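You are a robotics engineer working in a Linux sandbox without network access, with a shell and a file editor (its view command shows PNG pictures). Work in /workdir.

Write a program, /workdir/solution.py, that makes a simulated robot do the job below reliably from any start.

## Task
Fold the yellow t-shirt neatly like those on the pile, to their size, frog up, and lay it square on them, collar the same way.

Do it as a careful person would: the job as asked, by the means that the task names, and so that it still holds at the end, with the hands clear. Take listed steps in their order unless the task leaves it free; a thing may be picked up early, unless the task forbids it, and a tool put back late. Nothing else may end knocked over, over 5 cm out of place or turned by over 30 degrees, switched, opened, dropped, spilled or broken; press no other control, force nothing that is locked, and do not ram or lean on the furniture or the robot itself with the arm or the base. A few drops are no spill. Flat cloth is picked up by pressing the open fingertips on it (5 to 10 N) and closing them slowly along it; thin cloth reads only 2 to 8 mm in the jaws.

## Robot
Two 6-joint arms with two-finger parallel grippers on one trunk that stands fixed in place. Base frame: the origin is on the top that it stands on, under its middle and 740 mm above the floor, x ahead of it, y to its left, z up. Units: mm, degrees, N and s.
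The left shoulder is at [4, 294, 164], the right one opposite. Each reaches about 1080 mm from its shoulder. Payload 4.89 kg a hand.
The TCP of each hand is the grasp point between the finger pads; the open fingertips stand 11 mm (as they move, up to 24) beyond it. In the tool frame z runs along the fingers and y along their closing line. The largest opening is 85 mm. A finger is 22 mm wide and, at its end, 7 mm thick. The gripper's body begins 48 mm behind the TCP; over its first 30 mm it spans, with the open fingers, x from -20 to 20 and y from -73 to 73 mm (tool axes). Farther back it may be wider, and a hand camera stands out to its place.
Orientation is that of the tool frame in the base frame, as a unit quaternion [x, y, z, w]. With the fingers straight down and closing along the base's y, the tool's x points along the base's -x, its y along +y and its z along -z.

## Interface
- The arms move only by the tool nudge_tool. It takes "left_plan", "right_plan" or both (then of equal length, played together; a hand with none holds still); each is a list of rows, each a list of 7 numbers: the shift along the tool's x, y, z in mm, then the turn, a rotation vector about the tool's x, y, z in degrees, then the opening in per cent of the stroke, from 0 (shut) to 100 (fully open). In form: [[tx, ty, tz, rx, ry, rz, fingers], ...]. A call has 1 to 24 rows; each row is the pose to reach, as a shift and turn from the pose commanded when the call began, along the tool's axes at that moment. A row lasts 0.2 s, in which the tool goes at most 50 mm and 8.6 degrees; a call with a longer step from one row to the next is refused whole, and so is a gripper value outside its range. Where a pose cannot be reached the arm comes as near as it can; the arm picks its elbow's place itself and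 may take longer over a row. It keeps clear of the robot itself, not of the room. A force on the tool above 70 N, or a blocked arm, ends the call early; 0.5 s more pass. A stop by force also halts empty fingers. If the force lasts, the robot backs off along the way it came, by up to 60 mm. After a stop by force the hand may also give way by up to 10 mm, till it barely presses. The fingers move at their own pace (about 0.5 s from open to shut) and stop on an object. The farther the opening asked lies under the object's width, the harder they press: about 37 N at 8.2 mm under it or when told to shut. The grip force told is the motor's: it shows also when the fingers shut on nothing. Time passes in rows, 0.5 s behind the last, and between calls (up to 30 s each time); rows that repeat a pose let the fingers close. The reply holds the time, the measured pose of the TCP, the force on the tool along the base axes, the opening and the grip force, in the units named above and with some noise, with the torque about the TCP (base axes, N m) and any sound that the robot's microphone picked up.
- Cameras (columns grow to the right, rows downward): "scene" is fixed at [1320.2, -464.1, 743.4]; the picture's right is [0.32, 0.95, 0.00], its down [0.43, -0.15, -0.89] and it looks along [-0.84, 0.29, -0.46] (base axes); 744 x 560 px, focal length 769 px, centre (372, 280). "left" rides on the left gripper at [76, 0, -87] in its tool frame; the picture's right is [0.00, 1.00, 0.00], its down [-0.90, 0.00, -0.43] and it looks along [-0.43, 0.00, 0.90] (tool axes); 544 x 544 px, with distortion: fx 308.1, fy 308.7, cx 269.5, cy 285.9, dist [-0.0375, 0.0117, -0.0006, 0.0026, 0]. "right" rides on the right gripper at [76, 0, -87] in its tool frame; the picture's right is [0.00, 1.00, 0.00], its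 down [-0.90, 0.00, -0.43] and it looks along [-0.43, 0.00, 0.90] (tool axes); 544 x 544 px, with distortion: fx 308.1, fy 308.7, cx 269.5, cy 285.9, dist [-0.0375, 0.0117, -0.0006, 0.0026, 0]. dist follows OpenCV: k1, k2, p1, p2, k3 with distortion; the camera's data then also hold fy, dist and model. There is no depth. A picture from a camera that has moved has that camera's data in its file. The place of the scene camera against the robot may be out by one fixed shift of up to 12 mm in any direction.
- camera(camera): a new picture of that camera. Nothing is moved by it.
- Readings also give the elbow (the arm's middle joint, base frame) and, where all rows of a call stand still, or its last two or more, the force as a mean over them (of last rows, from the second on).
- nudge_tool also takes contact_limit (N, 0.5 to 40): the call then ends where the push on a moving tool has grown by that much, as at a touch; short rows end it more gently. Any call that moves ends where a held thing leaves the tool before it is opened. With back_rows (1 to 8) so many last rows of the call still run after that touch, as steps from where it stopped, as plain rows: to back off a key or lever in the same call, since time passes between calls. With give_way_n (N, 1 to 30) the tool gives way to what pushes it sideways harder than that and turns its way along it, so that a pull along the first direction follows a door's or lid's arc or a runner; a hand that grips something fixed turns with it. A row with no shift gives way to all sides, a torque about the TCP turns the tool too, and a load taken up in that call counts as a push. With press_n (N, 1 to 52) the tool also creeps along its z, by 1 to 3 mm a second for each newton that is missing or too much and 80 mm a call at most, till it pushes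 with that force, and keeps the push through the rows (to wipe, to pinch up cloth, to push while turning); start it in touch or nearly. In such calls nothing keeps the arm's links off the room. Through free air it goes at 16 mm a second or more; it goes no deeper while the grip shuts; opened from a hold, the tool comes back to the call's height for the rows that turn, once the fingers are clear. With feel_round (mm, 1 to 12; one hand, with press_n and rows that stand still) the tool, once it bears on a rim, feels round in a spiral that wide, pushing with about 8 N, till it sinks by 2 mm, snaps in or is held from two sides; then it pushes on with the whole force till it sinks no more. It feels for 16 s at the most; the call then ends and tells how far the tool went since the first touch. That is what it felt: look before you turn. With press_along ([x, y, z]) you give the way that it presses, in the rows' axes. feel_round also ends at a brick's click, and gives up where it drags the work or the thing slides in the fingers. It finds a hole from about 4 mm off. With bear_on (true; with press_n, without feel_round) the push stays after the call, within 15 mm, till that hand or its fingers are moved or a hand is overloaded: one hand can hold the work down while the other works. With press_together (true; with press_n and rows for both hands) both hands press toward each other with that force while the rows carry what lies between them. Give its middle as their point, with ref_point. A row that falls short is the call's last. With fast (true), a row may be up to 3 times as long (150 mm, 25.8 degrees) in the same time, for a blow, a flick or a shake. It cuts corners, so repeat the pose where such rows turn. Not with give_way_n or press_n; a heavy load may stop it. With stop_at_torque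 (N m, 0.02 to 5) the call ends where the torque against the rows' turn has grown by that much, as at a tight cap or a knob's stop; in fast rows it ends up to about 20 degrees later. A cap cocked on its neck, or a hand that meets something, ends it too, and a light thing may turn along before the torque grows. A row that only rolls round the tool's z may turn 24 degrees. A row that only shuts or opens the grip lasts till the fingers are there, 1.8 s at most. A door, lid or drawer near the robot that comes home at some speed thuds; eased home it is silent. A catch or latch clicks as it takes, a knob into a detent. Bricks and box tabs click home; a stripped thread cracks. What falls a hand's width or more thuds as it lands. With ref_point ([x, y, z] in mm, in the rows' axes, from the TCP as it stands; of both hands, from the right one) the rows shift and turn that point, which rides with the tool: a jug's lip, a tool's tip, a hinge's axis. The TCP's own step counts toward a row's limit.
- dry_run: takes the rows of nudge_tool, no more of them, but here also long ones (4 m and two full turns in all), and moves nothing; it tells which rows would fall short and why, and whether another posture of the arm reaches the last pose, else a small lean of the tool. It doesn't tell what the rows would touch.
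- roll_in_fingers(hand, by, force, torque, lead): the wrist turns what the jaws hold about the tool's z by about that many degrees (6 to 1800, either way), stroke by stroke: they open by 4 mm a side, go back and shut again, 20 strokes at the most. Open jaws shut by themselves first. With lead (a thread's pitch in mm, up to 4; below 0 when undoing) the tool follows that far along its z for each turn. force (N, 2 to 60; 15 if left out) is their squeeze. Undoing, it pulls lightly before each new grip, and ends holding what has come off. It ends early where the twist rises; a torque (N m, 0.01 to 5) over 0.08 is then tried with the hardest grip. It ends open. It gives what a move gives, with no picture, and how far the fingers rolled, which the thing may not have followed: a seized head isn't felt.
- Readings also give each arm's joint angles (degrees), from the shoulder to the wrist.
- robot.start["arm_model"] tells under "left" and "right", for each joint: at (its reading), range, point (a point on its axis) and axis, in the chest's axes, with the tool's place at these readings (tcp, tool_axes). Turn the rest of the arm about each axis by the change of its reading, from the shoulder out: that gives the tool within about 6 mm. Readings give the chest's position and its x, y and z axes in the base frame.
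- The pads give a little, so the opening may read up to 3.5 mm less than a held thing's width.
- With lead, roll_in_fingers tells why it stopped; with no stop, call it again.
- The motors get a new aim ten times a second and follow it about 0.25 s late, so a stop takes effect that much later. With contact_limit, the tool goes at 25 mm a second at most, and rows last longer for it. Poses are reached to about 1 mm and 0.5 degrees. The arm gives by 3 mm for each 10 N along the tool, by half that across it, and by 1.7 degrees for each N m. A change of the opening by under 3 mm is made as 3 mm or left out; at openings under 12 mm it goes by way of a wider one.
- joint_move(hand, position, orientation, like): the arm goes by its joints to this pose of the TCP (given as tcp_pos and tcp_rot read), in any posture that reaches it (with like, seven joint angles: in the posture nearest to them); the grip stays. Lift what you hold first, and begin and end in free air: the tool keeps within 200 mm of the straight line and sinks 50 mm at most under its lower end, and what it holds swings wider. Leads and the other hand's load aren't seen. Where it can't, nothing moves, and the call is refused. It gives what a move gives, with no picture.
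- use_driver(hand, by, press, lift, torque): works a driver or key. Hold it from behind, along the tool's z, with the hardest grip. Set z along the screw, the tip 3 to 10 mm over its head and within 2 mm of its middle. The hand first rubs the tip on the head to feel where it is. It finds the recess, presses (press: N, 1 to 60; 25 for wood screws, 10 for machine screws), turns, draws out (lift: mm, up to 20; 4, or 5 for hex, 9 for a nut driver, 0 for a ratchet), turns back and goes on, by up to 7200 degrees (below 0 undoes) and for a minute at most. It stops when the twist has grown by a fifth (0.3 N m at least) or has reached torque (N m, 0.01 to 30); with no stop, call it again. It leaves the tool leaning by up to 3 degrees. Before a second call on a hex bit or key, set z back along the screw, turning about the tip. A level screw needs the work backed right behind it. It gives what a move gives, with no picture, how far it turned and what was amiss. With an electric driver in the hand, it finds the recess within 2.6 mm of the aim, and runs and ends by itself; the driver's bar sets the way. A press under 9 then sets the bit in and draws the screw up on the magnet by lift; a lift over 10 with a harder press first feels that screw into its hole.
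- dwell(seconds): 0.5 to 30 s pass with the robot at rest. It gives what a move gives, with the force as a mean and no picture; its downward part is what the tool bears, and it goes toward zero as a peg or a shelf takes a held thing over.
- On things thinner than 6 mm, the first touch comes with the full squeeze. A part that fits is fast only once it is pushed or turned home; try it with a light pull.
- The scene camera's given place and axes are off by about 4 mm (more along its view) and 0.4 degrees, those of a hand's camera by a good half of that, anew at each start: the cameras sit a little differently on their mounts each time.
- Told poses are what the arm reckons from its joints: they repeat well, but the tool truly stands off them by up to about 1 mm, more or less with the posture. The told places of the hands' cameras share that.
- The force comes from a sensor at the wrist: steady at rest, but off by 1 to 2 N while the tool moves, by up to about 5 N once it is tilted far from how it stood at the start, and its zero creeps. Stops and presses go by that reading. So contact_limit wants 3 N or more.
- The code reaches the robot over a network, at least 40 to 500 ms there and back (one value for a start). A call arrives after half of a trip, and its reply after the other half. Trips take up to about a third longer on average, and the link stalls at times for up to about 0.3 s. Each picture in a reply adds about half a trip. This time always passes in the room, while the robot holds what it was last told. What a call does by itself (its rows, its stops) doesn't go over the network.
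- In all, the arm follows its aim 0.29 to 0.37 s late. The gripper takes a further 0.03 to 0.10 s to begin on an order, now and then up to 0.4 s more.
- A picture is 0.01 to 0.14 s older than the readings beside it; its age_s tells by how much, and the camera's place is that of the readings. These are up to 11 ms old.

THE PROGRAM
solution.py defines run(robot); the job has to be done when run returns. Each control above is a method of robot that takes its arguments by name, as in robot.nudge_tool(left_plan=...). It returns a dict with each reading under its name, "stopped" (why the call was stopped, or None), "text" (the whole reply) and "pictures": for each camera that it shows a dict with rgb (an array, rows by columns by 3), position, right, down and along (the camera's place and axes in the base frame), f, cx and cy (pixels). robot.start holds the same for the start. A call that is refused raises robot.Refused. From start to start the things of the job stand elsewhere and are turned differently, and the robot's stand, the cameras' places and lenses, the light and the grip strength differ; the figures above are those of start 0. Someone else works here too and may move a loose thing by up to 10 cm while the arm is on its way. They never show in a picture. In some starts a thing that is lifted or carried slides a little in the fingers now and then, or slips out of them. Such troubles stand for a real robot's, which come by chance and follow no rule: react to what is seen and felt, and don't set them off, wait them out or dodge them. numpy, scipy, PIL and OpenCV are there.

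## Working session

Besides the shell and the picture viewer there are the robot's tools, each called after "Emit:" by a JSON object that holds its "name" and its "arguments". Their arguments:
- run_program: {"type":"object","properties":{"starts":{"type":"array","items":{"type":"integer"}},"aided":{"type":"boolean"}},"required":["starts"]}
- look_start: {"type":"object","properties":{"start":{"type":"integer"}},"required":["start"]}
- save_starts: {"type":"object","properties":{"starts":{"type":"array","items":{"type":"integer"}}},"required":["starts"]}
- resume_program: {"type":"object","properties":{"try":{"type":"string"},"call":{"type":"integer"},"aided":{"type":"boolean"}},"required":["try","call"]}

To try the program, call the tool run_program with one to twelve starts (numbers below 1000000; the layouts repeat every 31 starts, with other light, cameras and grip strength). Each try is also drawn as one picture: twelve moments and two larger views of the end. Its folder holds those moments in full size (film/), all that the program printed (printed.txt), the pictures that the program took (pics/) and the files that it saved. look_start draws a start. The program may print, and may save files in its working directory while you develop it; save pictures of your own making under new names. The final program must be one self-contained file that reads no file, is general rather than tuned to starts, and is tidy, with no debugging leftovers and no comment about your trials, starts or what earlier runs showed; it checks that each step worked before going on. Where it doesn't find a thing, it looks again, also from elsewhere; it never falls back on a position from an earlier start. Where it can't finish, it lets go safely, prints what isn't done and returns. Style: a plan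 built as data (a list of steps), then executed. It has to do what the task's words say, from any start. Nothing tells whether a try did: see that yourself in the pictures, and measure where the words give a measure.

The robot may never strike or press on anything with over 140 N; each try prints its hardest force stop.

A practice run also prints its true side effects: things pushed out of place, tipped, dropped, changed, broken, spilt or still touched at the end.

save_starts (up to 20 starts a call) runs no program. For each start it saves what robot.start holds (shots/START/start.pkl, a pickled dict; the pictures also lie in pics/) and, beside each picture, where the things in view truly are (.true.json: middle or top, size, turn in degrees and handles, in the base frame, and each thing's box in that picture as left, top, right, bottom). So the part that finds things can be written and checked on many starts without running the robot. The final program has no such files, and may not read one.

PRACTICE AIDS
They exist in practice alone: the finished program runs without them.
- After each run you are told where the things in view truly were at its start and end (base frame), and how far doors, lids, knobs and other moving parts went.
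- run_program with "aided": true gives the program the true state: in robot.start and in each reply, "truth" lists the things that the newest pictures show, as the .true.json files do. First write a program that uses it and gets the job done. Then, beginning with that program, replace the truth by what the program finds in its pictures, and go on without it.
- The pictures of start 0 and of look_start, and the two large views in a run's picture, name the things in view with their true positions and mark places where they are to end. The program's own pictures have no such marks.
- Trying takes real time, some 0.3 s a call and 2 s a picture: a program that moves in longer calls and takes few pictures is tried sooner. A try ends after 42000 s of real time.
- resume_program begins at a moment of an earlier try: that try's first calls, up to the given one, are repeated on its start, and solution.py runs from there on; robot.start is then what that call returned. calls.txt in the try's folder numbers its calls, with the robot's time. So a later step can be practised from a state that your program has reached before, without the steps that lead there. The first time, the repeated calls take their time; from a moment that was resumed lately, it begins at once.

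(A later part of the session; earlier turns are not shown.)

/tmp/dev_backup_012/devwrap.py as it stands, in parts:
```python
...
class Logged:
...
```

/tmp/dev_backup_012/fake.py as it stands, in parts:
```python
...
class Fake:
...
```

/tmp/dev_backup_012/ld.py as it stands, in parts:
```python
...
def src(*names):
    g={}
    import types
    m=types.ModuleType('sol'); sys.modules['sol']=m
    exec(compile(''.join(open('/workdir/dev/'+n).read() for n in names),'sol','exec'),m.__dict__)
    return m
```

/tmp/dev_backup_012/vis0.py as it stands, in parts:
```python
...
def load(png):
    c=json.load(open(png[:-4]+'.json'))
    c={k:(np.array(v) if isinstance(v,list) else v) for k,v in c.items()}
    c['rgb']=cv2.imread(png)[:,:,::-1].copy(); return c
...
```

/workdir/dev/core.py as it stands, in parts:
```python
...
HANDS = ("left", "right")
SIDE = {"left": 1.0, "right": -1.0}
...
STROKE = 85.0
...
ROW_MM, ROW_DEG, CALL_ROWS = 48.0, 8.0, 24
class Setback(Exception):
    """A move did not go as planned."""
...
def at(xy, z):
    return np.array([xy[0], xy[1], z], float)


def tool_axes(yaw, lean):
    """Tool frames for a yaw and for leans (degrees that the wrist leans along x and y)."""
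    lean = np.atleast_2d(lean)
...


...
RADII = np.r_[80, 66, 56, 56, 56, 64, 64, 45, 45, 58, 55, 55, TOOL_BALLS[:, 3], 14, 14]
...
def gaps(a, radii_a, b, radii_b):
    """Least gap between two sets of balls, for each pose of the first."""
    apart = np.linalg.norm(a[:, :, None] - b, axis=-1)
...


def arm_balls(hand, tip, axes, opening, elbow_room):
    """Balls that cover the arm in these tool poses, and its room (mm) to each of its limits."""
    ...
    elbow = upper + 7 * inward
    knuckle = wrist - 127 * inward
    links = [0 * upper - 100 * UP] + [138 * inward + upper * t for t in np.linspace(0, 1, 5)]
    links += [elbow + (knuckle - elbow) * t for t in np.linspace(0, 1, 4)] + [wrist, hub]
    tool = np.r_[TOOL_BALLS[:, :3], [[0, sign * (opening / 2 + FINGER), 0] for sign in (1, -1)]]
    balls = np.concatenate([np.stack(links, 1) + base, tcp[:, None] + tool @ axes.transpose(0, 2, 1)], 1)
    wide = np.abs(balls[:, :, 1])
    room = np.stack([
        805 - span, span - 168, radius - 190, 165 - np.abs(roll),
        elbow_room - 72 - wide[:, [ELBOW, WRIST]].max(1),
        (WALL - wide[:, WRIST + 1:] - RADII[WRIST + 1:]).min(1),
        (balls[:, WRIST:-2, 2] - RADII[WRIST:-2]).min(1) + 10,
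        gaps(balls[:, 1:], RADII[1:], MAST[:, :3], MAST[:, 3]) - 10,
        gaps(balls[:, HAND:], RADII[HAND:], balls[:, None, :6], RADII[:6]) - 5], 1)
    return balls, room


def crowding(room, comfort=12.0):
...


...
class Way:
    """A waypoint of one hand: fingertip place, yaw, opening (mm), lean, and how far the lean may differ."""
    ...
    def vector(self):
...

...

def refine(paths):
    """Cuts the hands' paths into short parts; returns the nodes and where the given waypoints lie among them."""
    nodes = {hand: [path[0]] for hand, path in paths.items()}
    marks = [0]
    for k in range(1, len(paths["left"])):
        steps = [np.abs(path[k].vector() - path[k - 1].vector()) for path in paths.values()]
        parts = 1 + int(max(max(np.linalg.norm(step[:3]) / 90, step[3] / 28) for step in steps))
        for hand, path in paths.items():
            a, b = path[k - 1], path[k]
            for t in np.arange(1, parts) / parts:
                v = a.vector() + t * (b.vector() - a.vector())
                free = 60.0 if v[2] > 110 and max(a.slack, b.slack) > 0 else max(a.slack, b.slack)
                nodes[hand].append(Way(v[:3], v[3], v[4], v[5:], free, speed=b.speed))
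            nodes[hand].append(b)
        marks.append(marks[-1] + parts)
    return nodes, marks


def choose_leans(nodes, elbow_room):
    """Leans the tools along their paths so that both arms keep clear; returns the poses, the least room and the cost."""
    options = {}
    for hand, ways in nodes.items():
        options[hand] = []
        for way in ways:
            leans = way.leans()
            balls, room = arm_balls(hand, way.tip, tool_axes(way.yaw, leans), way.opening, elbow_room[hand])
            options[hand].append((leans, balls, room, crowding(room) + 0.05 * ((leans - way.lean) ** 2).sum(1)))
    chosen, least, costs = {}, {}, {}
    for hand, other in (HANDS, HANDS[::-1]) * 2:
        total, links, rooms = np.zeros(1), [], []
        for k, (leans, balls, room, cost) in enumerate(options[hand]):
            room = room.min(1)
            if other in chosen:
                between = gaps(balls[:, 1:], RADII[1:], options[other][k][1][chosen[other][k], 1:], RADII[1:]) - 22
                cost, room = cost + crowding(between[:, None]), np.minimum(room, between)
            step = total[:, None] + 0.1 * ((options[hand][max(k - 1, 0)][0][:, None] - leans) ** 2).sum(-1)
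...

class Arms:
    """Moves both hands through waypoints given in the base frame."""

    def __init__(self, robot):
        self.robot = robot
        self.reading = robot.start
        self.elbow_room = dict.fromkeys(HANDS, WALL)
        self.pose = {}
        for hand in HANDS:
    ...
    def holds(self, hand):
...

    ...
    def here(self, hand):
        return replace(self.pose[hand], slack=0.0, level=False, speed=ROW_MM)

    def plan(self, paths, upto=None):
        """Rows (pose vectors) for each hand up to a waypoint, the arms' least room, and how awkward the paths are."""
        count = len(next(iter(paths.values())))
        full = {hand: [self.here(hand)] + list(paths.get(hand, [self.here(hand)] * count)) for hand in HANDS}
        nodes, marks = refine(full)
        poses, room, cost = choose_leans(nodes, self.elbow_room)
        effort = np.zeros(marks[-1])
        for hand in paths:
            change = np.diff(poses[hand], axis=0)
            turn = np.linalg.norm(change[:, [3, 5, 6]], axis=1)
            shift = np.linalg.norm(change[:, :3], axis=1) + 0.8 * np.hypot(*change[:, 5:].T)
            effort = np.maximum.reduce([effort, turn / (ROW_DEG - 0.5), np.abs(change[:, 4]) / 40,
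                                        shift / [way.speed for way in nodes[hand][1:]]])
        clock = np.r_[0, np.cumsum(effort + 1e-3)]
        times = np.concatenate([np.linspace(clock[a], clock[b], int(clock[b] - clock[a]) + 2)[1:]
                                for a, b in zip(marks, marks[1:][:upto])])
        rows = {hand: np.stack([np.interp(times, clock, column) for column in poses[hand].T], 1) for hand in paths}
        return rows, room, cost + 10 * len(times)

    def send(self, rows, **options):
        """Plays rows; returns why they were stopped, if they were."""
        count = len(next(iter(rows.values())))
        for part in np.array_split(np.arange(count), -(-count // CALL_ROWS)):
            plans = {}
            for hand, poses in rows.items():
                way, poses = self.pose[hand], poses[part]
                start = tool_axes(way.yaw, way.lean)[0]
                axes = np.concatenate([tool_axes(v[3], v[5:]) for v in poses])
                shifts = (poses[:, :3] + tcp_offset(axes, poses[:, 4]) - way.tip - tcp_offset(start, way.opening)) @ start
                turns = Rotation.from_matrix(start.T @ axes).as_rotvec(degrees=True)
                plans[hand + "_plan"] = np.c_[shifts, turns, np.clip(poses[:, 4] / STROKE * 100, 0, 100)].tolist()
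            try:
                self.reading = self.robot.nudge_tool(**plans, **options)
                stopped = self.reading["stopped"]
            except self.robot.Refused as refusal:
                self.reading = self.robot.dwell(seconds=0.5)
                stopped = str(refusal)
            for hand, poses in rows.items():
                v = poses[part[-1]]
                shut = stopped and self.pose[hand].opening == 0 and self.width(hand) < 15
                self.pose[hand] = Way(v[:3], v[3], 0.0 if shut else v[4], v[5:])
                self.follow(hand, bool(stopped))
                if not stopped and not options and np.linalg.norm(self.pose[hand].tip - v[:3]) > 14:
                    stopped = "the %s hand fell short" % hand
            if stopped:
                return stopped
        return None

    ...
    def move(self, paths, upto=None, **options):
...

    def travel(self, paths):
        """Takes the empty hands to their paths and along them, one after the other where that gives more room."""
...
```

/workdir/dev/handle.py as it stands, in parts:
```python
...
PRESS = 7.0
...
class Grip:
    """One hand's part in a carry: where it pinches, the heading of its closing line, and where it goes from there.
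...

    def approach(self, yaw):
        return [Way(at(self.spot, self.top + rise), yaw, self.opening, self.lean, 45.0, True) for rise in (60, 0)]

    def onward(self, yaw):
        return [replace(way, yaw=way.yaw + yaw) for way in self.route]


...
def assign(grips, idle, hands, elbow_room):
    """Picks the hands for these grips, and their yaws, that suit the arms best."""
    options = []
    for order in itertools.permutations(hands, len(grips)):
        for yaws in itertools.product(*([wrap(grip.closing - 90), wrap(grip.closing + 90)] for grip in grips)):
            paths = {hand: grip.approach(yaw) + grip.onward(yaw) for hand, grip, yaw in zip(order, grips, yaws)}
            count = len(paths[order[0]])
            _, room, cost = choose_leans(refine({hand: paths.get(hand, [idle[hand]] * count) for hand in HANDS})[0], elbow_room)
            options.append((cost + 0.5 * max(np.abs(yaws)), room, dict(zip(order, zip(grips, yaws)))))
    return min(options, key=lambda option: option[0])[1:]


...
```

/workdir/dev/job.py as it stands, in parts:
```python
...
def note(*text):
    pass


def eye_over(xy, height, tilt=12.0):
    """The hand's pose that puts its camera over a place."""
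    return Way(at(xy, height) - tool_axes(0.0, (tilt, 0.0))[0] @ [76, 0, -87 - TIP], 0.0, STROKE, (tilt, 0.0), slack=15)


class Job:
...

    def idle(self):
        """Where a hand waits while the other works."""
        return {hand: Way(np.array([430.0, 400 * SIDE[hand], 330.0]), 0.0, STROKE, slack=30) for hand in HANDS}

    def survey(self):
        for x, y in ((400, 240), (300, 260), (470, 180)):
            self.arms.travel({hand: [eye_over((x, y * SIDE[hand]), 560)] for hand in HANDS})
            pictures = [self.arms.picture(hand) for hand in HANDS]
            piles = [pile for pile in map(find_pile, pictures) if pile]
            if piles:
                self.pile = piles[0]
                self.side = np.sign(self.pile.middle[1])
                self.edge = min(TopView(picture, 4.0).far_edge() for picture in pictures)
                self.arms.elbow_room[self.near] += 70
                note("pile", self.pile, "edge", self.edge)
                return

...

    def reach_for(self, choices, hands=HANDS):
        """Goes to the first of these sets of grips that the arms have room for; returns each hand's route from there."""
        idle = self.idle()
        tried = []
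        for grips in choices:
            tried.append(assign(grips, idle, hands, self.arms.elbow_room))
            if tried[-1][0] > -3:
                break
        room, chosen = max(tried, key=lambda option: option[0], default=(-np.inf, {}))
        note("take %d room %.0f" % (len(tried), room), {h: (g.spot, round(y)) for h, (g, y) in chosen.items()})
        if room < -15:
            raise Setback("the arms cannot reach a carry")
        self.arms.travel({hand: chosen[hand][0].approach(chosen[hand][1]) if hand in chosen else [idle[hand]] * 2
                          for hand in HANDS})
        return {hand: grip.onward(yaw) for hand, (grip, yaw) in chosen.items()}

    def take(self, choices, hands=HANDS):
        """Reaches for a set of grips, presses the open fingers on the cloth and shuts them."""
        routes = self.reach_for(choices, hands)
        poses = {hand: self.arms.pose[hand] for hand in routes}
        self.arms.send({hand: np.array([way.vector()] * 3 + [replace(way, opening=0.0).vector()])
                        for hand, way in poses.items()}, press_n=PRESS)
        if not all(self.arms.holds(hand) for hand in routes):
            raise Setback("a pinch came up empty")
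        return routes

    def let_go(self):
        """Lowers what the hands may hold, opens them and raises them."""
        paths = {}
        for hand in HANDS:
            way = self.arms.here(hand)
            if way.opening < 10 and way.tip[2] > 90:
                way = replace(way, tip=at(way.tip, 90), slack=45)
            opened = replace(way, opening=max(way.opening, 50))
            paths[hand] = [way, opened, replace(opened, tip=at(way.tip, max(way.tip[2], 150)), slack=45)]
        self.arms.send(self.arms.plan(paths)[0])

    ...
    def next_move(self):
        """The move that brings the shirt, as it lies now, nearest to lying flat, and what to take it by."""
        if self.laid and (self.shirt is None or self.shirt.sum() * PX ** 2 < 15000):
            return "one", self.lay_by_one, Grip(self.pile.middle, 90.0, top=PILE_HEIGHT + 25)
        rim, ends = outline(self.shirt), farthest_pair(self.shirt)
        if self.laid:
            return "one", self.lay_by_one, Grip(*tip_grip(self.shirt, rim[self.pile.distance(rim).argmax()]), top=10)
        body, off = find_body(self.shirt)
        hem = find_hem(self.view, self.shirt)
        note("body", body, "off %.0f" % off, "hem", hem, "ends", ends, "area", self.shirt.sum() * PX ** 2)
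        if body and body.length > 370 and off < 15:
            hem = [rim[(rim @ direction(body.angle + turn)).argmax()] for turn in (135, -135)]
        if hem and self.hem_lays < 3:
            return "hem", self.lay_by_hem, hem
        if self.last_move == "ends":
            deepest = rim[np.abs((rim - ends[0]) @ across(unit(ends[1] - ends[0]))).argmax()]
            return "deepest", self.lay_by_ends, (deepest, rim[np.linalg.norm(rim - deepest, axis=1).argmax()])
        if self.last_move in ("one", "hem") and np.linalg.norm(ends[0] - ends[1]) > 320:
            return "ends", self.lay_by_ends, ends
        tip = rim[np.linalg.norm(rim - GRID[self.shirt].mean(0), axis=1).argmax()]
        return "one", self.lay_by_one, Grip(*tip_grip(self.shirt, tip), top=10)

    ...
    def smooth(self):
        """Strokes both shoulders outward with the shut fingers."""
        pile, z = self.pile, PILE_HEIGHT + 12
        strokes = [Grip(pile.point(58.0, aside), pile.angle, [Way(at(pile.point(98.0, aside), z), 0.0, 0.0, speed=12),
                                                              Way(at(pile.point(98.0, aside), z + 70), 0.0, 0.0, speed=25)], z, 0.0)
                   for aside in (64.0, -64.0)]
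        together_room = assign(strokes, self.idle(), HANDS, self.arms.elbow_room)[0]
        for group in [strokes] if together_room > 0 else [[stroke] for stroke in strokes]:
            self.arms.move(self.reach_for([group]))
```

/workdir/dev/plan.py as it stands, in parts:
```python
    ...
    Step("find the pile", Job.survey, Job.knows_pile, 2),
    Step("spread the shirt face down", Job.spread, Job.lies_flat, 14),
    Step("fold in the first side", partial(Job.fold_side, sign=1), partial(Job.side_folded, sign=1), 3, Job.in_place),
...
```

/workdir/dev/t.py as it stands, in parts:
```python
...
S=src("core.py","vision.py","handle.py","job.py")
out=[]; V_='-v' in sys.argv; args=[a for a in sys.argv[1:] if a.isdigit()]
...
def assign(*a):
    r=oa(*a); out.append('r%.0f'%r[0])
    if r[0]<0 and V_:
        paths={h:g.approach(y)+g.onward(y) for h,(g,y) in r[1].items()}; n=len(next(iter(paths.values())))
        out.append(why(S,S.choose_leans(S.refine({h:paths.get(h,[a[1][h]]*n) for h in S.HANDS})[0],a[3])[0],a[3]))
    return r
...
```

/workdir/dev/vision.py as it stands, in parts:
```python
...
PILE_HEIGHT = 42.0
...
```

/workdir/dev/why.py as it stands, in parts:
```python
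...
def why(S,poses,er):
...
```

```bash
cd /workdir && (python3 dev/t.py -u $(seq 0 14) > /tmp/a.txt 2>&1 &  python3 dev/t.py -u $(seq 15 30) > /tmp/b.txt 2>&1; wait); cat /tmp/a.txt /tmp/b.txt | sed 's/smooth.*//'
```

```text
0 [307 285 214] 645 t=162 | one r15 | ends r8 | hem r11 | hem r18 | hem SIDES [410. -21.] -0 r15 |  r15 | half r16 | pile r5 | 
1 [ 163 -189    1] 700 t=160 | one r9 | ends r11 | hem r13 | hem r10 | hem SIDES [400.  70.] -180 r12 |  r15 | half r10 | pile r6 | 
3 [342. 301. 160.] 645 t=139 | one r15 | ends r11 | hem r14 | hem SIDES [400. -40.] 0 r9 |  r15 | half r16 | pile r6 | 
4 [309. 293. 162.] 645 t=158 | one r12 | ends r11 | hem r11 | hem r13 | hem SIDES [410.  -1.] -0 r18 |  r15 | half r16 | pile r6 | 
5 [372. 277. 175.] 600 t=141 | one r15 | ends r11 | hem r17 | hem SIDES [370. -90.] -5 r11 |  r0 | half r8 | pile r13 | 
6 [284 313 202] 645 t=161 | one r15 | ends r12 | hem r9 | hem r16 | hem SIDES [400.  -1.] -0 r14 |  r15 | half r16 | pile r6 | 
7 [212. 213. 155.] 600 t=152 | one r15 | ends r14 | hem r15 | hem SIDES [370. -80.] 5 r10 |  r13 | half r3 | pile r3 | 
8 [374. 317. 198.] 645 t=159 | one r15 | ends r11 | hem r10 | hem r13 | hem SIDES [400. -21.] -0 r22 |  r15 | half r11 | pile r11 | 
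9 [462. 187. 180.] 645 t=138 | one r15 | ends r9 | hem r10 | hem SIDES [ 400. -150.] -15 r11 |  r-10 r14 | half r13 | pile r10 | 
10 [424. 325. 199.] 645 t=162 | one r15 | ends r10 | hem r2 | hem r10 | hem SIDES [400. -31.] -0 r18 |  r15 | half r16 | pile r9 | 
11 [403. 326. 196.] 645 t=140 | one r15 | ends r11 | hem r12 | hem SIDES [400. -20.] -0 r22 |  r15 | half r11 | pile r12 | 
12 [ 313. -224.   24.] 700 t=141 | one r15 | ends r13 | hem r11 | hem SIDES [391. 109.] 170 r20 |  r15 | half r10 | pile r10 | 
13 [428. 215. 212.] 645 t=142 | one r15 | ends r13 | hem r10 | hem SIDES [410. -90.] -10 r14 |  r15 | half r7 | pile r10 | 
14 [403. 187. 174.] 645 t=158 | one r15 | ends r16 | hem r8 | hem r8 | hem SIDES [ 410. -120.] -10 r16 |  r8 | half r8 | pile r13 | 
15 [ 285. -206.   27.] 700 t=163 | one r10 | ends r13 | hem r10 | hem r11 | hem SIDES [380. 140.] 170 r10 |  r11 | half r8 | pile r7 | 
16 [ 216. -214.  -23.] 700 t=142 | one r15 | ends r10 | hem r7 | hem SIDES [441.  40.] -175 r22 |  r15 | half r13 | pile r7 | 
18 [415. 320. 193.] 645 t=161 | one r15 | ends r11 | hem r10 | hem r22 | hem SIDES [410. -29.] 0 r13 |  r14 | half r16 | pile r11 | 
19 [380. 233. 160.] 645 t=139 | one r15 | ends r10 | hem r14 | hem SIDES [390. -90.] -5 r10 |  r2 | half r8 | pile r9 | 
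20 [268. 255. 196.] 600 t=163 | one r11 | ends r14 | hem r9 | hem r8 | hem SIDES [370. -30.] 0 r18 |  r11 | half r14 | pile r7 | 
21 [ 286 -324  -31] 700 t=162 | one r15 | ends r11 | hem r7 | hem r10 | hem SIDES [410.  40.] -180 r22 |  r15 | half r16 | pile r7 | 
22 [ 323 -313  -31] 700 t=142 | one r15 | ends r11 | hem r8 | hem SIDES [421.  70.] 180 r16 |  r15 | half r10 | pile r7 | 
23 [294. 189. 184.] 645 t=138 | one r15 | ends r14 | hem r13 | hem SIDES [ 410. -100.] -0 r11 |  r11 | half r8 | pile r13 | 
24 [ 254 -268    8] 700 t=140 | one r12 | ends r12 | hem r11 | hem SIDES [431.  40.] -170 r18 |  r15 | half r10 | pile r6 | 
25 [398. 250. 175.] 645 t=136 | one r15 | ends r15 | hem r16 | hem SIDES [400. -60.] -10 r11 |  r15 | half r16 | pile r10 | 
26 [330. 169. 203.] 550 t=170 | one r15 | ends r10 | hem r7 | hem r8 | hem SIDES [ 320. -130.] -10 r10 |  r-22 r15 | half r0 ROOM -4 {} {'left': array([149., -27.,   8.,  80.]), 'right': array([ 125., -167.,    8.,   80.])} | pile r10 | 
27 [417. 209. 167.] 700 t=137 | one r15 | ends r17 | hem r20 | hem SIDES [ 410. -100.] -10 r11 |  r13 | half r16 | pile r9 | 
28 [435. 227. 163.] 700 t=161 | one r15 | ends r9 | hem r8 | hem r8 | hem SIDES [420. -90.] -10 r13 |  r15 | half r8 | pile r11 | 
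29 [ 281. -239.   -3.] 700 t=161 | one r9 | ends r8 | hem r9 | hem r10 | hem SIDES [400. 120.] 175 r15 |  r12 | half r10 | pile r8 | 
```

```bash
cd /workdir && python3 - <<'E'
p='dev/core.py'; s=open(p).read()
s=s.replace('''def refine(paths):
    """Cuts''','''def refine(paths, fineness=1):
    """Cuts''')
s=s.replace("parts = 1 + int(max(max(np.linalg.norm(step[:3]) / 90, step[3] / 28) for step in steps))","parts = 1 + int(fineness * max(max(np.linalg.norm(step[:3]) / 90, step[3] / 28) for step in steps))")
s=s.replace('''def choose_leans(nodes, elbow_room):''','''def gap_between(balls, others):
    return gaps(balls[:, 1:], RADII[1:], others[..., 1:, :], RADII[1:]) - 22


def least_room(poses, elbow_room):
    """The least room that the arms have in a run of poses; a tight start does not count if they move out of it."""
    (left, left_room), (right, right_room) = (
        arm_balls(hand, poses[hand][:, :3], np.concatenate([tool_axes(v[3], v[5:]) for v in poses[hand]]),
                  poses[hand][-1, 4], elbow_room[hand]) for hand in HANDS)
    room = np.c_[left_room, right_room, gap_between(left, right[:, None])]
    return np.where(room > room[0] - 3, np.maximum(room, 0), room).min()


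def choose_leans(nodes, elbow_room):''')
a=s.index('    chosen, least, costs = {}, {}, {}'); b=s.index('class Arms')
s=s[:a]+'''    chosen, costs = {}, {}
    for hand, other in (HANDS, HANDS[::-1]) * 2:
        total, links = np.zeros(1), []
        for k, (leans, balls, cost) in enumerate(options[hand]):
            if other in chosen:
                cost = cost + crowding(gap_between(balls, options[other][k][1][chosen[other][k]])[:, None])
            step = total[:, None] + 0.1 * ((options[hand][max(k - 1, 0)][0][:, None] - leans) ** 2).sum(-1)
            links.append(step.argmin(0))
            total = step.min(0) + cost
        picks, costs[hand] = [int(total.argmin())], total.min()
        for link in links[:0:-1]:
            picks.append(int(link[picks[-1]]))
        chosen[hand] = picks[::-1]
    poses = {hand: np.array([replace(way, lean=option[0][i]).vector()
                             for way, option, i in zip(nodes[hand], options[hand], chosen[hand])]) for hand in HANDS}
    return poses, sum(costs.values())


'''+s[b:]
s=s.replace("options[hand].append((leans, balls, room, crowding","options[hand].append((leans, balls, crowding")
s=s.replace("returns the poses, the least room and the cost.","returns the poses and how awkward they are.")
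s=s.replace('''def least_room(poses, elbow_room):
    """The least room that the arms have in a run of poses; a tight start does not count if they move out of it."""''','''def room_along(poses, elbow_room):
    """For each of a run of poses of both hands, the arms' room to each of their limits."""''')
s=s.replace('''    room = np.c_[left_room, right_room, gap_between(left, right[:, None])]
    return np.where(room > room[0] - 3, np.maximum(room, 0), room).min()
''','''    return np.c_[left_room, right_room, gap_between(left, right[:, None])]
''')
a=s.index('    def plan(self'); b=s.index('    def send(self')
s=s[:a]+'''    def plan(self, paths, upto=None, fineness=1):
        """Rows (pose vectors) for each hand up to a waypoint, the arms' least room, and how awkward the paths are."""
        count = len(next(iter(paths.values())))
        full = {hand: [self.here(hand)] + list(paths.get(hand, [self.here(hand)] * count)) for hand in HANDS}
        nodes, marks = refine(full, fineness)
        poses, cost = choose_leans(nodes, self.elbow_room)
        effort = np.zeros(marks[-1])
        for hand in paths:
            change = np.diff(poses[hand], axis=0)
            turn = np.linalg.norm(change[:, [3, 5, 6]], axis=1)
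            shift = np.linalg.norm(change[:, :3], axis=1) + 0.8 * np.hypot(*change[:, 5:].T)
            effort = np.maximum.reduce([effort, turn / (ROW_DEG - 0.5), np.abs(change[:, 4]) / 40,
                                        shift / [way.speed for way in nodes[hand][1:]]])
        clock = np.r_[0, np.cumsum(effort + 1e-3)]
        times = np.concatenate([[0]] + [np.linspace(clock[a], clock[b], int(clock[b] - clock[a]) + 2)[1:]
                                        for a, b in zip(marks, marks[1:][:upto])])
        rows = {hand: np.stack([np.interp(times, clock, column) for column in poses[hand].T], 1) for hand in HANDS}
        room = room_along(rows, self.elbow_room)
        # a tight start does not count as long as it gets no tighter
        room = np.where(room > room[0] - 3, np.maximum(room, 5), room).min()
        plan = {hand: rows[hand][1:] for hand in paths}, room, cost / fineness + 10 * len(times) + 10 * min(room, 0) ** 2
        if room < -6 and fineness == 1:
            return max(plan, self.plan(paths, upto, 4), key=lambda option: option[1])
        return plan

'''+s[b:]
open(p,'w').write(s)

p='dev/handle.py'; s=open(p).read()
s=s.replace("self.opening, self.lean, 45.0, True) for rise in (60, 0)]","self.opening, self.lean, 45.0, self.opening > 0) for rise in (60, 0)]")
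s=s.replace('''            _, room, cost = choose_leans(refine({hand: paths.get(hand, [idle[hand]] * count) for hand in HANDS})[0], elbow_room)
            options.append((cost + 0.5 * max(np.abs(yaws)), room, dict(zip(order, zip(grips, yaws)))))
    return min(options, key=lambda option: option[0])[1:]''','''            paths = {hand: paths.get(hand, [idle[hand]] * count) for hand in HANDS}
            poses, cost = choose_leans(refine(paths)[0], elbow_room)
            options.append((cost + 0.5 * max(np.abs(yaws)), poses, order, paths))
    _, poses, order, paths = min(options, key=lambda option: option[0])
    return room_along(poses, elbow_room).min(), order, paths''')
s=s.replace('''    """Picks the hands for these grips, and their yaws, that suit the arms best."""''','''    """Picks the hands and yaws that suit these grips best; returns the arms' room, those hands and the paths of both."""''')
s=s.replace('''    def approach(self, yaw):
        return [Way(at(self.spot, self.top + rise), yaw, self.opening, self.lean, 45.0, self.opening > 0) for rise in (60, 0)]

    def onward(self, yaw):
        return [replace(way, yaw=way.yaw + yaw) for way in self.route]
''','''    def path(self, yaw):
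        """Two waypoints down to the cloth, then the route."""
        down = [Way(at(self.spot, self.top + rise), yaw, self.opening, self.lean, 45.0, self.opening > 0) for rise in (60, 0)]
        return down + [replace(way, yaw=way.yaw + yaw) for way in self.route]
''')
s=s.replace("grip.approach(yaw) + grip.onward(yaw)","grip.path(yaw)")
open(p,'w').write(s)

p='dev/job.py'; s=open(p).read()
a=s.index('    def reach_for('); b=s.index('    def let_go(')
s=s[:a]+'''    def reach_for(self, choices, hands=HANDS):
        """Goes to the first of these sets of grips that the arms have room for; returns its hands and the routes from there."""
        tried = []
        for grips in choices:
            tried.append(assign(grips, IDLE, hands, self.arms.elbow_room))
            if tried[-1][0] > -3:
                break
        room, hands, paths = max(tried, key=lambda option: option[0], default=(-np.inf, (), {}))
        note("take %d room %.0f" % (len(tried), room), {h: (paths[h][1].tip[:2], round(paths[h][1].yaw)) for h in hands})
        if room < -15:
            raise Setback("the arms cannot reach a carry")
        self.arms.travel({hand: path[:2] for hand, path in paths.items()})
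        return hands, {hand: path[2:] for hand, path in paths.items()}

    def take(self, choices, hands=HANDS):
        """Reaches for a set of grips, presses the open fingers on the cloth and shuts them; returns the routes."""
        hands, routes = self.reach_for(choices, hands)
        poses = {hand: self.arms.pose[hand] for hand in hands}
        self.arms.send({hand: np.array([way.vector()] * 3 + [replace(way, opening=0.0).vector()])
                        for hand, way in poses.items()}, press_n=PRESS)
        if not all(self.arms.holds(hand) for hand in hands):
            raise Setback("a pinch came up empty")
        return routes

'''+s[b:]
a=s.index('    def idle('); b=s.index('    def survey(')
s=s[:a]+s[b:]
s=s.replace('''def eye_over(''','''IDLE = {hand: Way(np.array([430.0, 400 * SIDE[hand], 330.0]), 0.0, STROKE, slack=30) for hand in HANDS}


def eye_over(''')
s=s.replace("assign(strokes, self.idle(), HANDS","assign(strokes, IDLE, HANDS").replace("self.arms.move(self.reach_for([group]))","self.arms.move(self.reach_for([group])[1])")
open(p,'w').write(s)

p='dev/t.py'; s=open(p).read()
a=s.index("        paths={h:g.approach"); b=s.index("    return r\nS.assign")
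s=s[:a]+"        out.append(why(S,S.choose_leans(S.refine(r[2])[0],a[3])[0],a[3]))\n"+s[b:]
open(p,'w').write(s)
E
(python3 dev/t.py $(seq 0 14) > /tmp/a.txt 2>&1 &  python3 dev/t.py $(seq 15 30) > /tmp/b.txt 2>&1; wait); cat /tmp/a.txt /tmp/b.txt
```

```text
0 [307 285 214] 645 t=144 | one r15 | ends r8 | hem r18 | hem SIDES [410. -20.] 0 r15 |  r15 | half r15 | pile r3 ROOM -20 {} {'left': array([189., 285., 122., -56.]), 'right': array([263., 175., 122., 124.])} | smooth r15 r15 | off r12 | 
1 [ 163 -189    1] 700 t=142 | one r9 | ends r11 | hem r10 | hem SIDES [401.  71.] 180 r12 |  r14 | half r10 | pile r4 | smooth r9 r9 | off r7 ROOM -9 {} {'left': array([400., 210.,  80., -45.]), 'right': array([ 430., -400.,  330.,    0.])} | 
3 [342. 301. 160.] 645 t=159 | one r15 | ends r11 | hem r7 | hem r20 | hem SIDES [400. -41.] -0 r13 |  r15 | half r16 | pile r6 | smooth r11 r11 | off r11 | 
4 [309. 293. 162.] 645 t=138 | one r12 | ends r11 | hem r14 | hem SIDES [410.   0.] 0 r19 |  r15 | half r16 | pile r4 | smooth r11 r11 | off r10 | 
5 [372. 277. 175.] 600 t=163 | one r15 | ends r11 | hem r9 | hem r8 | hem SIDES [370. -90.] -5 r11 |  r0 | half r8 | pile r8 | smooth r11 r11 | off r15 | 
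6 [284 313 202] 645 t=142 | one r15 | ends r12 | hem r14 | hem SIDES [400.  -0.] 0 r15 |  r15 | half r16 | pile r6 | smooth r11 r11 | off r8 | 
7 [212. 213. 155.] 600 t=166 | one r15 | ends r14 | hem r11 | hem r11 | hem SIDES [370. -80.] 5 r10 |  r13 | half r3 | pile r4 | smooth r8 r8 | off r5 | 
8 [374. 317. 198.] 645 t=139 | one r15 | ends r11 | hem r12 | hem SIDES [400. -20.] -0 r13 |  r15 | half r11 | pile r11 | smooth r9 r9 | off r11 | 
9 [462. 187. 180.] 645 t=160 | one r15 | ends r9 | hem r9 | hem r10 | hem SIDES [ 400. -150.] -15 r11 |  r-10 r14 | half r13 | pile r10 | smooth r11 r11 | off r15 | 
10 [424. 325. 199.] 645 t=142 | one r15 | ends r10 | hem r11 | hem SIDES [400. -30.] -0 r16 |  r15 | half r16 | pile r9 | smooth r14 r14 | off r12 | 
11 [403. 326. 196.] 645 t=160 | one r15 | ends r11 | hem r10 | hem r13 | hem SIDES [400. -19.] 0 r12 |  r15 | half r11 | pile r12 | smooth r14 r14 | off r9 | 
12 [ 313. -224.   24.] 700 t=163 | one r15 | ends r13 | hem r7 | hem r11 | hem SIDES [390. 110.] 170 r20 |  r15 | half r10 | pile r9 | smooth r14 r14 | off r14 | 
13 [428. 215. 212.] 645 t=161 | one r15 | ends r13 | hem r9 | hem r10 | hem SIDES [410. -90.] -10 r13 |  r15 | half r8 | pile r10 | smooth r14 r14 | off r14 | 
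14 [403. 187. 174.] 645 t=137 | one r15 | ends r16 | hem r10 | hem SIDES [ 410. -120.] -10 r16 |  r8 | half r8 | pile r13 | smooth r12 r12 | off r15 | 
15 [ 285. -206.   27.] 700 t=142 | one r10 | ends r13 | hem r13 | hem SIDES [381. 140.] 170 r10 |  r12 | half r8 | pile r7 | smooth r14 r14 | off r10 | 
16 [ 216. -214.  -23.] 700 t=164 | one r15 | ends r10 | hem r11 | hem r10 | hem SIDES [440.  40.] -175 r22 |  r15 | half r11 | pile r1 | smooth r9 r9 | off r9 | 
18 [415. 320. 193.] 645 t=141 | one r15 | ends r11 | hem r14 | hem SIDES [410. -30.] -0 r12 |  r13 | half r16 | pile r11 | smooth r13 r13 | off r8 | 
19 [380. 233. 160.] 645 t=159 | one r15 | ends r10 | hem r9 | hem r13 | hem SIDES [390. -89.] -5 r11 |  r3 | half r8 | pile r7 | smooth r14 r14 | off r15 | 
20 [268. 255. 196.] 600 t=143 | one r11 | ends r14 | hem r9 | hem SIDES [370. -30.] -0 r9 |  r13 | half r14 | pile r7 ROOM -77 {} {'left': array([156., 291., 122., -74.]), 'right': array([192., 165., 122., 106.])} | smooth r10 r10 | off r6 | 
21 [ 286 -324  -31] 700 t=155 | one r15 | ends r11 | hem r9 | hem SIDES [411.  40.] -180 r22 |  r15 | half r16 | pile r7 | smooth r3 r3 ROOM -95 {} {'right': array([ 369., -299.,   54., -121.]), 'left': array([ 303., -409.,   54.,   59.])} ROOM -31 {} {'left': array([491., 150., 541.,   0.]), 'right': array([ 357., -320.,  396.,    0.])} | off r6 | 
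22 [ 323 -313  -31] 700 t=162 | one r15 | ends r11 | hem r10 | hem r16 | hem SIDES [420.  70.] -180 r15 |  r15 | half r10 | pile r7 | smooth r2 r2 | off r2 | 
23 [294. 189. 184.] 645 t=160 | one r15 | ends r14 | hem r9 | hem r10 | hem SIDES [ 410. -100.] -0 r11 |  r11 | half r8 | pile r13 | smooth r13 r13 | off r15 | 
24 [ 254 -268    8] 700 t=162 | one r12 | ends r12 | hem r8 | hem r11 | hem SIDES [430.  40.] -170 r18 |  r15 | half r10 | pile r1 | smooth r12 r12 | off r9 | 
25 [398. 250. 175.] 645 t=156 | one r15 | ends r15 | hem r5 | hem r15 | hem SIDES [400. -60.] -10 r17 |  r15 | half r16 | pile r10 | smooth r12 r12 | off r11 | 
26 [330. 169. 203.] 550 t=155 | one r15 | ends r10 | hem r8 | hem SIDES [ 320. -130.] -10 r10 |  r-22 r15 | half r-4 ROOM -5 {} {'left': array([149., -27.,   8.,  80.]), 'right': array([ 126., -168.,    8.,   80.])} | pile r10 | smooth r18 r18 | off r15 | 
27 [417. 209. 167.] 700 t=157 | one r15 | ends r17 | hem r8 | hem r12 | hem SIDES [ 410. -100.] -10 r11 |  r13 | half r16 | pile r10 | smooth r13 r13 | off r15 | 
28 [435. 227. 163.] 700 t=138 | one r15 | ends r9 | hem r11 | hem SIDES [420. -89.] -10 r13 |  r15 | half r8 | pile r9 | smooth r14 r14 | off r15 | 
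29 [ 281. -239.   -3.] 700 t=140 | one r9 | ends r8 | hem r11 | hem SIDES [401. 120.] 175 r9 |  r13 | half r10 | pile r8 | smooth r10 r10 | off r6 | 
```

```bash
cd /workdir && python3 dev/t.py -v 0 20 21 1 | cut -c1-250
```

```text
0 [307 285 214] 645 t=144 | one r15 | ends r8 | hem r18 | hem SIDES [410. -20.] 0 r15 |  r15 | half r15 | pile r3 ROOM -20 {} {'left': array([189., 285., 122., -56.]), 'right': array([263., 175., 122., 124.])}
     l:wallE -20 @41/62 [246. 323. 115. -56.   0.  -4. -31.]
     r:mast 34 @52/62 [246. 164.  54. 124.  30. -21. -41.]
     gap 5 balls 18,20 @60 [187. 283. 112. -56.  30. -11. -53.] [260. 174. 112. 124.  30.  29. -26.]
 | smooth r15 r15 | off r12 | 
1 [ 163 -189    1] 700 t=142 | one r9 | ends r11 | hem r10 | hem SIDES [401.  71.] 180 r12 |  r14 | half r10 | pile r4 | smooth r9 r9 | off r7 ROOM -9 {} {'left': array([400., 210.,  80., -45.]), 'right': array([ 430., -400.,  330.,    0.])}
     l:reach 14 @25/47 [ 400. -250.  485.  -45.    0.    0.   18.]
     r:wallE 9 @19/47 [ 430. -400.  330.    0.   85.   18.    9.]
     gap -9 balls 16,10 @23 [ 390. -247.  485.  -43.    0.    0.   18.] [ 430. -400.  330.    0.   85.    4.    9.]
 | 
20 [268. 255. 196.] 600 t=143 | one r11 | ends r14 | hem r9 | hem SIDES [370. -30.] -0 r9 |  r13 | half r14 | pile r7 ROOM -77 {} {'left': array([156., 291., 122., -74.]), 'right': array([192., 165., 122., 106.])}
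     l:wallE -77 @43/67 [189. 301.  57. -74.   0. -15. -26.]
     r:mast 13 @49/67 [204. 168.  49. 106.  30. -20. -43.]
     gap -22 balls 12,18 @59 [143. 288.  78. -74.  30.  -2. -39.] [180. 161.  78. 106.  30.  -8. -42.]
 | smooth r10 r10 | off r6 | 
21 [ 286 -324  -31] 700 t=155 | one r15 | ends r11 | hem r9 | hem SIDES [411.  40.] -180 r22 |  r15 | half r16 | pile r7 | smooth r3 r3 ROOM -95 {} {'right': array([ 369., -299.,   54., -121.]), 'left': array([ 303., -409.,   54.,   59.])}
     r:span 2 @52/55 [ 369. -299.   81. -121.    0.  -36.   27.]
     l:reach 8 @54/55 [ 303. -409.   54.   59.    0.   18.    0.]
     gap -95 balls 12,9 @43 [ 323. -350.  159.   53.    9.   11.    4.] [ 369. -299.  114. -121.    0.   12.   19.]
 ROOM -31 {} {'left': array([491., 150., 541.,   0.]), 'right': array([ 357., -320.,  396.,    0.])}
     l:reach 7 @1/34 [ 355. -360.  174.   52.   10.   10.   -1.]
     r:wallE 14 @20/34 [ 391. -320.  198.  -88.   23.  -23.   26.]
     gap -11 balls 20,18 @2 [ 365. -326.  198.   48.   15.   15.   -2.] [ 403. -320.  124. -121.    0.  -31.   41.]
 | off r6 | 
```

```bash
cd /workdir && python3 - <<'E'
p='dev/core.py'; s=open(p).read()
s=s.replace("parts = 1 + int(fineness * max(max(np.linalg.norm(step[:3]) / 90, step[3] / 28) for step in steps))","parts = fineness * (1 + int(max(max(np.linalg.norm(step[:3]) / 90, step[3] / 28) for step in steps)))")
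s=s.replace("def choose_leans(nodes, elbow_room):","def choose_leans(nodes, elbow_room, largest_step=180.0):")
s=s.replace('''            step = total[:, None] + 0.1 * ((options[hand][max(k - 1, 0)][0][:, None] - leans) ** 2).sum(-1)
''','''            change = np.linalg.norm(options[hand][max(k - 1, 0)][0][:, None] - leans, axis=-1)
            step = total[:, None] + 0.1 * change ** 2 + 100 * np.maximum(change - largest_step, 0) ** 2
''')
s=s.replace("poses, cost = choose_leans(nodes, self.elbow_room)","poses, cost = choose_leans(nodes, self.elbow_room, 180.0 if fineness == 1 else 14.0)")
s=s.replace("self.plan(paths, upto, 4)","self.plan(paths, upto, 3)")
open(p,'w').write(s)
p='dev/job.py'; s=open(p).read()
s=s.replace("if together_room > 0","if together_room > 7")
s=s.replace("np.array([430.0, 400 * SIDE[hand], 330.0])","np.array([400.0, 420 * SIDE[hand], 260.0])")
open(p,'w').write(s)
E
python3 dev/t.py -v 0 20 21 1 16 24 22| cut -c1-250
```

```text
0 [307 285 214] 645 t=143 | one r10 | ends r8 | hem r18 | hem SIDES [410. -20.] 0 r15 |  r15 | half r16 | pile r4 ROOM -5 {} {'left': array([190., 285., 122., -56.]), 'right': array([263., 176., 122., 124.])}
     l:wallE -5 @40/56 [257. 330. 130. -56.   0.  -1. -37.]
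     r:table 65 @48/56 [287. 192.  47. 124.  30. -12. -41.]
     gap 2 balls 18,20 @55 [190. 285. 122. -56.  30.  -9. -54.] [263. 176. 122. 124.  30.  18. -45.]
 | smooth r15 r15 | off r10 | 
1 [ 163 -189    1] 700 t=141 | one r9 | ends r11 | hem r10 | hem SIDES [401.  71.] 180 r12 |  r14 | half r10 | pile r4 | smooth r9 r9 | off r6 | 
16 [ 216. -214.  -23.] 700 t=165 | one r10 | ends r10 | hem r11 | hem r10 | hem SIDES [440.  40.] -175 r22 |  r15 | half r11 | pile r1 | smooth r9 r9 | off r5 | 
20 [268. 255. 196.] 600 t=141 | one r10 | ends r14 | hem r9 | hem SIDES [370. -30.] -0 r9 |  r13 | half r14 | pile r7 | smooth r10 r10 | off r10 | 
21 [ 286 -324  -31] 700 t=154 | one r10 | ends r11 | hem r9 | hem SIDES [411.  40.] -180 r22 |  r15 | half r16 | pile r7 | smooth r3 r42 r10 | off r2 ROOM -13 {} {'left': array([ 410.,  260.,   80., -225.]), 'right': array([ 400., -420.,  260.,    0.
     l:roll -13 @17/41 [ 393. -217.  485. -219.    0.   25.   29.]
     r:wallE 3 @4/41 [ 400. -420.  260.    0.   85.  -13.    5.]
     gap -11 balls 19,10 @4 [ 292. -318.  139. -182.    0.    0.    9.] [ 400. -420.  260.    0.   85.  -13.    5.]
 ROOM -13 {} {'left': array([491., 150., 541.,   0.]), 'right': array([ 357., -320.,  396.,    0.])}
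     l:roll -13 @5/40 [ 413.  265.  116. -188.   26.    0.   -4.]
     r:wallE 11 @0/40 [ 401. -416.  261.    0.   85.   -9.    9.]
     gap 339 balls 16,11 @39 [491. 150. 541.   0.  85.  12.   0.] [ 357. -320.  396.    0.   85.   12.    0.]
 | 
22 [ 323 -313  -31] 700 t=177 | one r10 | ends r11 | hem r10 | hem r16 | hem SIDES [420.  70.] -180 r15 |  r15 | half r10 | pile r7 | smooth r2 r49 r9 | off r3 ROOM -5 {} {'left': array([ 323., -313.,   67., -180.]), 'right': array([ 400., -420.,  26
     l:reach 27 @0/31 [484. 131. 524.  -7.  83.  12.   0.]
     r:wallE 25 @28/31 [ 400. -420.  260.    0.   85.   18.   18.]
     gap -5 balls 17,20 @27 [ 323. -313.  127. -180.   32.  -19.    5.] [ 399. -393.  294.    0.   85.   16.   13.]
 ROOM -13 {} {'left': array([ 402.,  279.,   80., -225.]), 'right': array([ 400., -420.,  260.,    0.])}
     l:roll -13 @23/52 [ 423. -201.  485. -218.    0.   15.   24.]
     r:wallE 3 @9/52 [ 400. -420.  260.    0.   85.  -27.   -9.]
     gap 6 balls 15,15 @8 [ 344. -289.  218. -188.    0.    0.    9.] [ 400. -420.  260.    0.   85.  -27.   -4.]
 ROOM -11 {} {'left': array([491., 150., 541.,   0.]), 'right': array([ 394., -313.,  396.,    0.])}
     l:roll -11 @6/40 [ 407.  281.  121. -183.   26.    0.   -9.]
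     r:wallE 11 @0/40 [ 401. -416.  261.    0.   85.   -9.    9.]
     gap 326 balls 16,11 @39 [491. 150. 541.   0.  85.  12.   0.] [ 394. -313.  396.    0.   85.   12.    0.]
 | 
24 [ 254 -268    8] 700 t=164 | one r10 | ends r12 | hem r8 | hem r11 | hem SIDES [430.  40.] -170 r18 |  r15 | half r10 | pile r1 | smooth r12 r12 | off r3 ROOM -5 {} {'left': array([412., 229.,  80., -45.]), 'right': array([ 400., -420.,  260.,    
     l:reach 16 @23/44 [ 451. -217.  473.  -45.    0.   -9.   11.]
     r:wallE -3 @10/44 [ 400. -420.  260.    0.   85.   18.    9.]
     gap -5 balls 11,10 @10 [ 313. -256.  290.  -14.    0.    0.    0.] [ 400. -420.  260.    0.   85.   18.    9.]
 | 
```

```bash
cd /workdir && python3 - <<'E'
p='dev/core.py'; s=open(p).read()
s=s.replace("165 - np.abs(roll),","3 * (168 - np.abs(roll)),")
open(p,'w').write(s)
p='dev/job.py'; s=open(p).read()
s=s.replace("Grip(self.pile.middle, 90.0, top=PILE_HEIGHT + 25)","Grip(self.pile.middle - [0, 40 * self.side], 45.0 * self.side, top=PILE_HEIGHT + 25)")
open(p,'w').write(s)
E
cat > dev/main.py <<'E'
_run=run
def run(robot):
    note('wall',time.time())
    Job.variant=int(np.abs(robot.start['left_tcp_pos']).sum()*10)%3
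    note('variant',Job.variant)
    _run(Logged(robot))
    note('wall',time.time())
E
cat > dev/smoke.py <<'E'
import sys; sys.path.insert(0,'/workdir/dev')
from fake import *
np.set_printoptions(precision=1,suppress=True,linewidth=250)
S=src("core.py","vision.py","handle.py","job.py","plan.py")
S.note=print
def P(run,n): return glob.glob(f'/workdir/runs/{run}_start27/pics/{n:03d}_*.png')[0]
seq=[P('008',n) for n in (2,3,6,7,16,17,27,28,42,44)]+[P('011',n) for n in (51,52,59,60,68,69,78,79,90,91,90,91)]
f=Fake(27)
def camera(camera):
    g=seq.pop(0); print('PIC',camera,g); assert camera in g
    return {'pictures':{camera:load(g)}}
f.camera=camera
S.run(f)
E
python3 dev/smoke.py 2>&1 | cut -c1-220; python3 dev/t.py 21 22 1 3 | sed 's/.*| off/off/'
```

```text
STEP find the pile
PIC left /workdir/runs/008_start27/pics/002_left.png
PIC right /workdir/runs/008_start27/pics/003_right.png
pile Box(middle=array([414.6, 203.9]), angle=166.11252025445376, length=214.0, width=182.0) edge 689.0
PIC left /workdir/runs/008_start27/pics/006_left.png
PIC right /workdir/runs/008_start27/pics/007_right.png
STEP spread the shirt face down
body None off inf hem None ends (array([ 414., -210.]), array([350.,  54.])) area 35392.0
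MOVE one
place [ 390. -200.] -90.0
take 1 room 10 {'right': (array([359.9,  34.4]), -63)}
PIC left /workdir/runs/008_start27/pics/016_left.png
PIC right /workdir/runs/008_start27/pics/017_right.png
STEP spread the shirt face down
body None off inf hem None ends (array([ 378., -444.]), array([348., -72.])) area 55816.0
MOVE ends
place [460. -80.] -5.0
take 1 room 21 {'right': (array([ 381.8, -424.3]), -95), 'left': (array([ 353.4, -101.6]), 71)}
span 319.3109653748575 gained 106.68903462514254
PIC left /workdir/runs/008_start27/pics/027_left.png
PIC right /workdir/runs/008_start27/pics/028_right.png
PIC right /workdir/runs/008_start27/pics/042_left.png
Traceback (most recent call last):
  File "/workdir/dev/smoke.py", line 13, in <module>
    S.run(f)
    ~~~~~^^^
  File "sol", line 1092, in run
  File "sol", line 1079, in execute
  File "sol", line 1066, in carry_out
  File "sol", line 754, in look
  File "sol", line 326, in picture
  File "/workdir/dev/smoke.py", line 10, in camera
    g=seq.pop(0); print('PIC',camera,g); assert camera in g
                                                ^^^^^^^^^^^
AssertionError
off r10 | 
off r10 | 
off r10 | 
off r10 | 
```

```bash
cd /workdir && sed -i 's/(2,3,6,7,16,17,27,28,42,44)/(2,3,6,7,16,17,31,32,42,44)/' dev/smoke.py && python3 dev/smoke.py 2>&1 | cut -c1-220 | tail -n +20; ls runs/008_start27/pics | grep png | tr '\n' ' '
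```

```text
PIC left /workdir/runs/008_start27/pics/031_left.png
PIC right /workdir/runs/008_start27/pics/032_right.png
STEP spread the shirt face down
body Box(middle=array([508.3, -78.1]), angle=np.float64(-5.591573362481804), length=np.float64(273.4962343167081), width=np.float64(311.89815676459426)) off 8 hem (array([394.,  76.]), array([ 370., -220.])) ends (array(
MOVE hem
face up False
place [ 430. -110.] -5.0
place [ 390. -140.] 95.0
place [410. -10.] -90.0
take 1 room 18 {'left': (array([407. ,  66.4]), -44), 'right': (array([ 380.9, -205.5]), 47)}
PIC left /workdir/runs/008_start27/pics/042_left.png
PIC right /workdir/runs/008_start27/pics/044_right.png
STEP spread the shirt face down
body Box(middle=array([ 395. , -148.4]), angle=np.float64(91.30463977544372), length=np.float64(406.55973978181106), width=np.float64(295.3937599957736)) off 6 hem None ends (array([ 244., -354.]), array([616., -30.])) a
MOVE hem
face up True
place [ 430. -110.] -5.0
place [ 390. -140.] 95.0
place [410. -10.] -90.0
take 1 room 9 {'right': (array([ 267.2, -335.8]), 2), 'left': (array([ 513.1, -322.2]), 2)}
PIC left /workdir/runs/011_start27/pics/051_left.png
PIC right /workdir/runs/011_start27/pics/052_right.png
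flat? Box(middle=array([ 420.8, -109.8]), angle=np.float64(-9.55478577562926), length=np.float64(430.01772305179145), width=np.float64(311.8770384761953)) off 3.6 sleeves -233.95035136268993 208.2059405192393
STEP fold in the first side
take 1 room 10 {'right': (array([239.2,  46. ]), -10), 'left': (array([541.5,  46.9]), -10)}
PIC left /workdir/runs/011_start27/pics/059_left.png
PIC right /workdir/runs/011_start27/pics/060_right.png
profile 1 [ 0.  3. 11. 16. 18. 19. 19. 19. 18. 15. 13. 12. 10.  8.  7.  6.  7.  9.  9.  8.]
STEP fold in the second side
take 1 room 11 {'right': (array([ 198.8, -207.8]), -10), 'left': (array([ 494.3, -330.5]), -10)}
PIC left /workdir/runs/011_start27/pics/068_left.png
PIC right /workdir/runs/011_start27/pics/069_right.png
profile -1 [-8. -4. -3. -0.  1.  2.  2.  2.  1. -0. -1. -2. -2. -3. -3. -2. -2. -2. -3. -2.]
STEP fold the hem up to the shoulders
hem sides (np.float64(84.99626128480494), np.float64(-83.34861311539095))
take 1 room 6 {'left': (array([233.6, -11.4]), -100), 'right': (array([ 217.9, -140.9]), 80)}
PIC left /workdir/runs/011_start27/pics/078_left.png
PIC right /workdir/runs/011_start27/pics/079_right.png
halved -26.388682236332393 207.43147530657308 [15. 15. 14. 14. 12. 10.  6.  7.  7.  7.  1.  0. -1. -2. -3. -2. -2. -1. -3. -3.]
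STEP turn the shirt over onto the pile
packet -26.388682236332393 207.43147530657308 6.489354482714617 163.82015754290552 46.0
take 1 room 8 {'left': (array([591.5, -65. ]), -100), 'right': (array([ 575.6, -196.2]), 80)}
PIC left /workdir/runs/011_start27/pics/090_left.png
PIC right /workdir/runs/011_start27/pics/091_right.png
on pile [-18.2   5.3] -6.392355010372739 8.329140620504134
STEP smooth the shoulders
take 1 room 13 {'right': (array([343.4, 156.8]), 76), 'left': (array([375. , 280.8]), -104)}
PIC left /workdir/runs/011_start27/pics/090_left.png
PIC right /workdir/runs/011_start27/pics/091_right.png
on pile [-18.2   5.3] -6.392355010372739 8.329140620504134
The shirt lies folded on the pile.
000_left.png 000_right.png 000_scene.png 002_left.png 003_right.png 006_left.png 007_right.png 016_left.png 017_right.png 027_left.png 028_right.png 031_left.png 032_right.png 042_left.png 044_right.png 051_left.png 053_right.png 062_left.png 063_right.png 073_left.png 074_right.png 079_left.png 080_right.png 
```

```bash
cd /workdir && ./mk.sh core.py vision.py handle.py job.py plan.py devwrap.py main.py && sed -i 's/Job.lies_flat, 14)/Job.lies_flat, 9)/' solution.py && python3 -c "import solution"
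```

```text
(no output)
```

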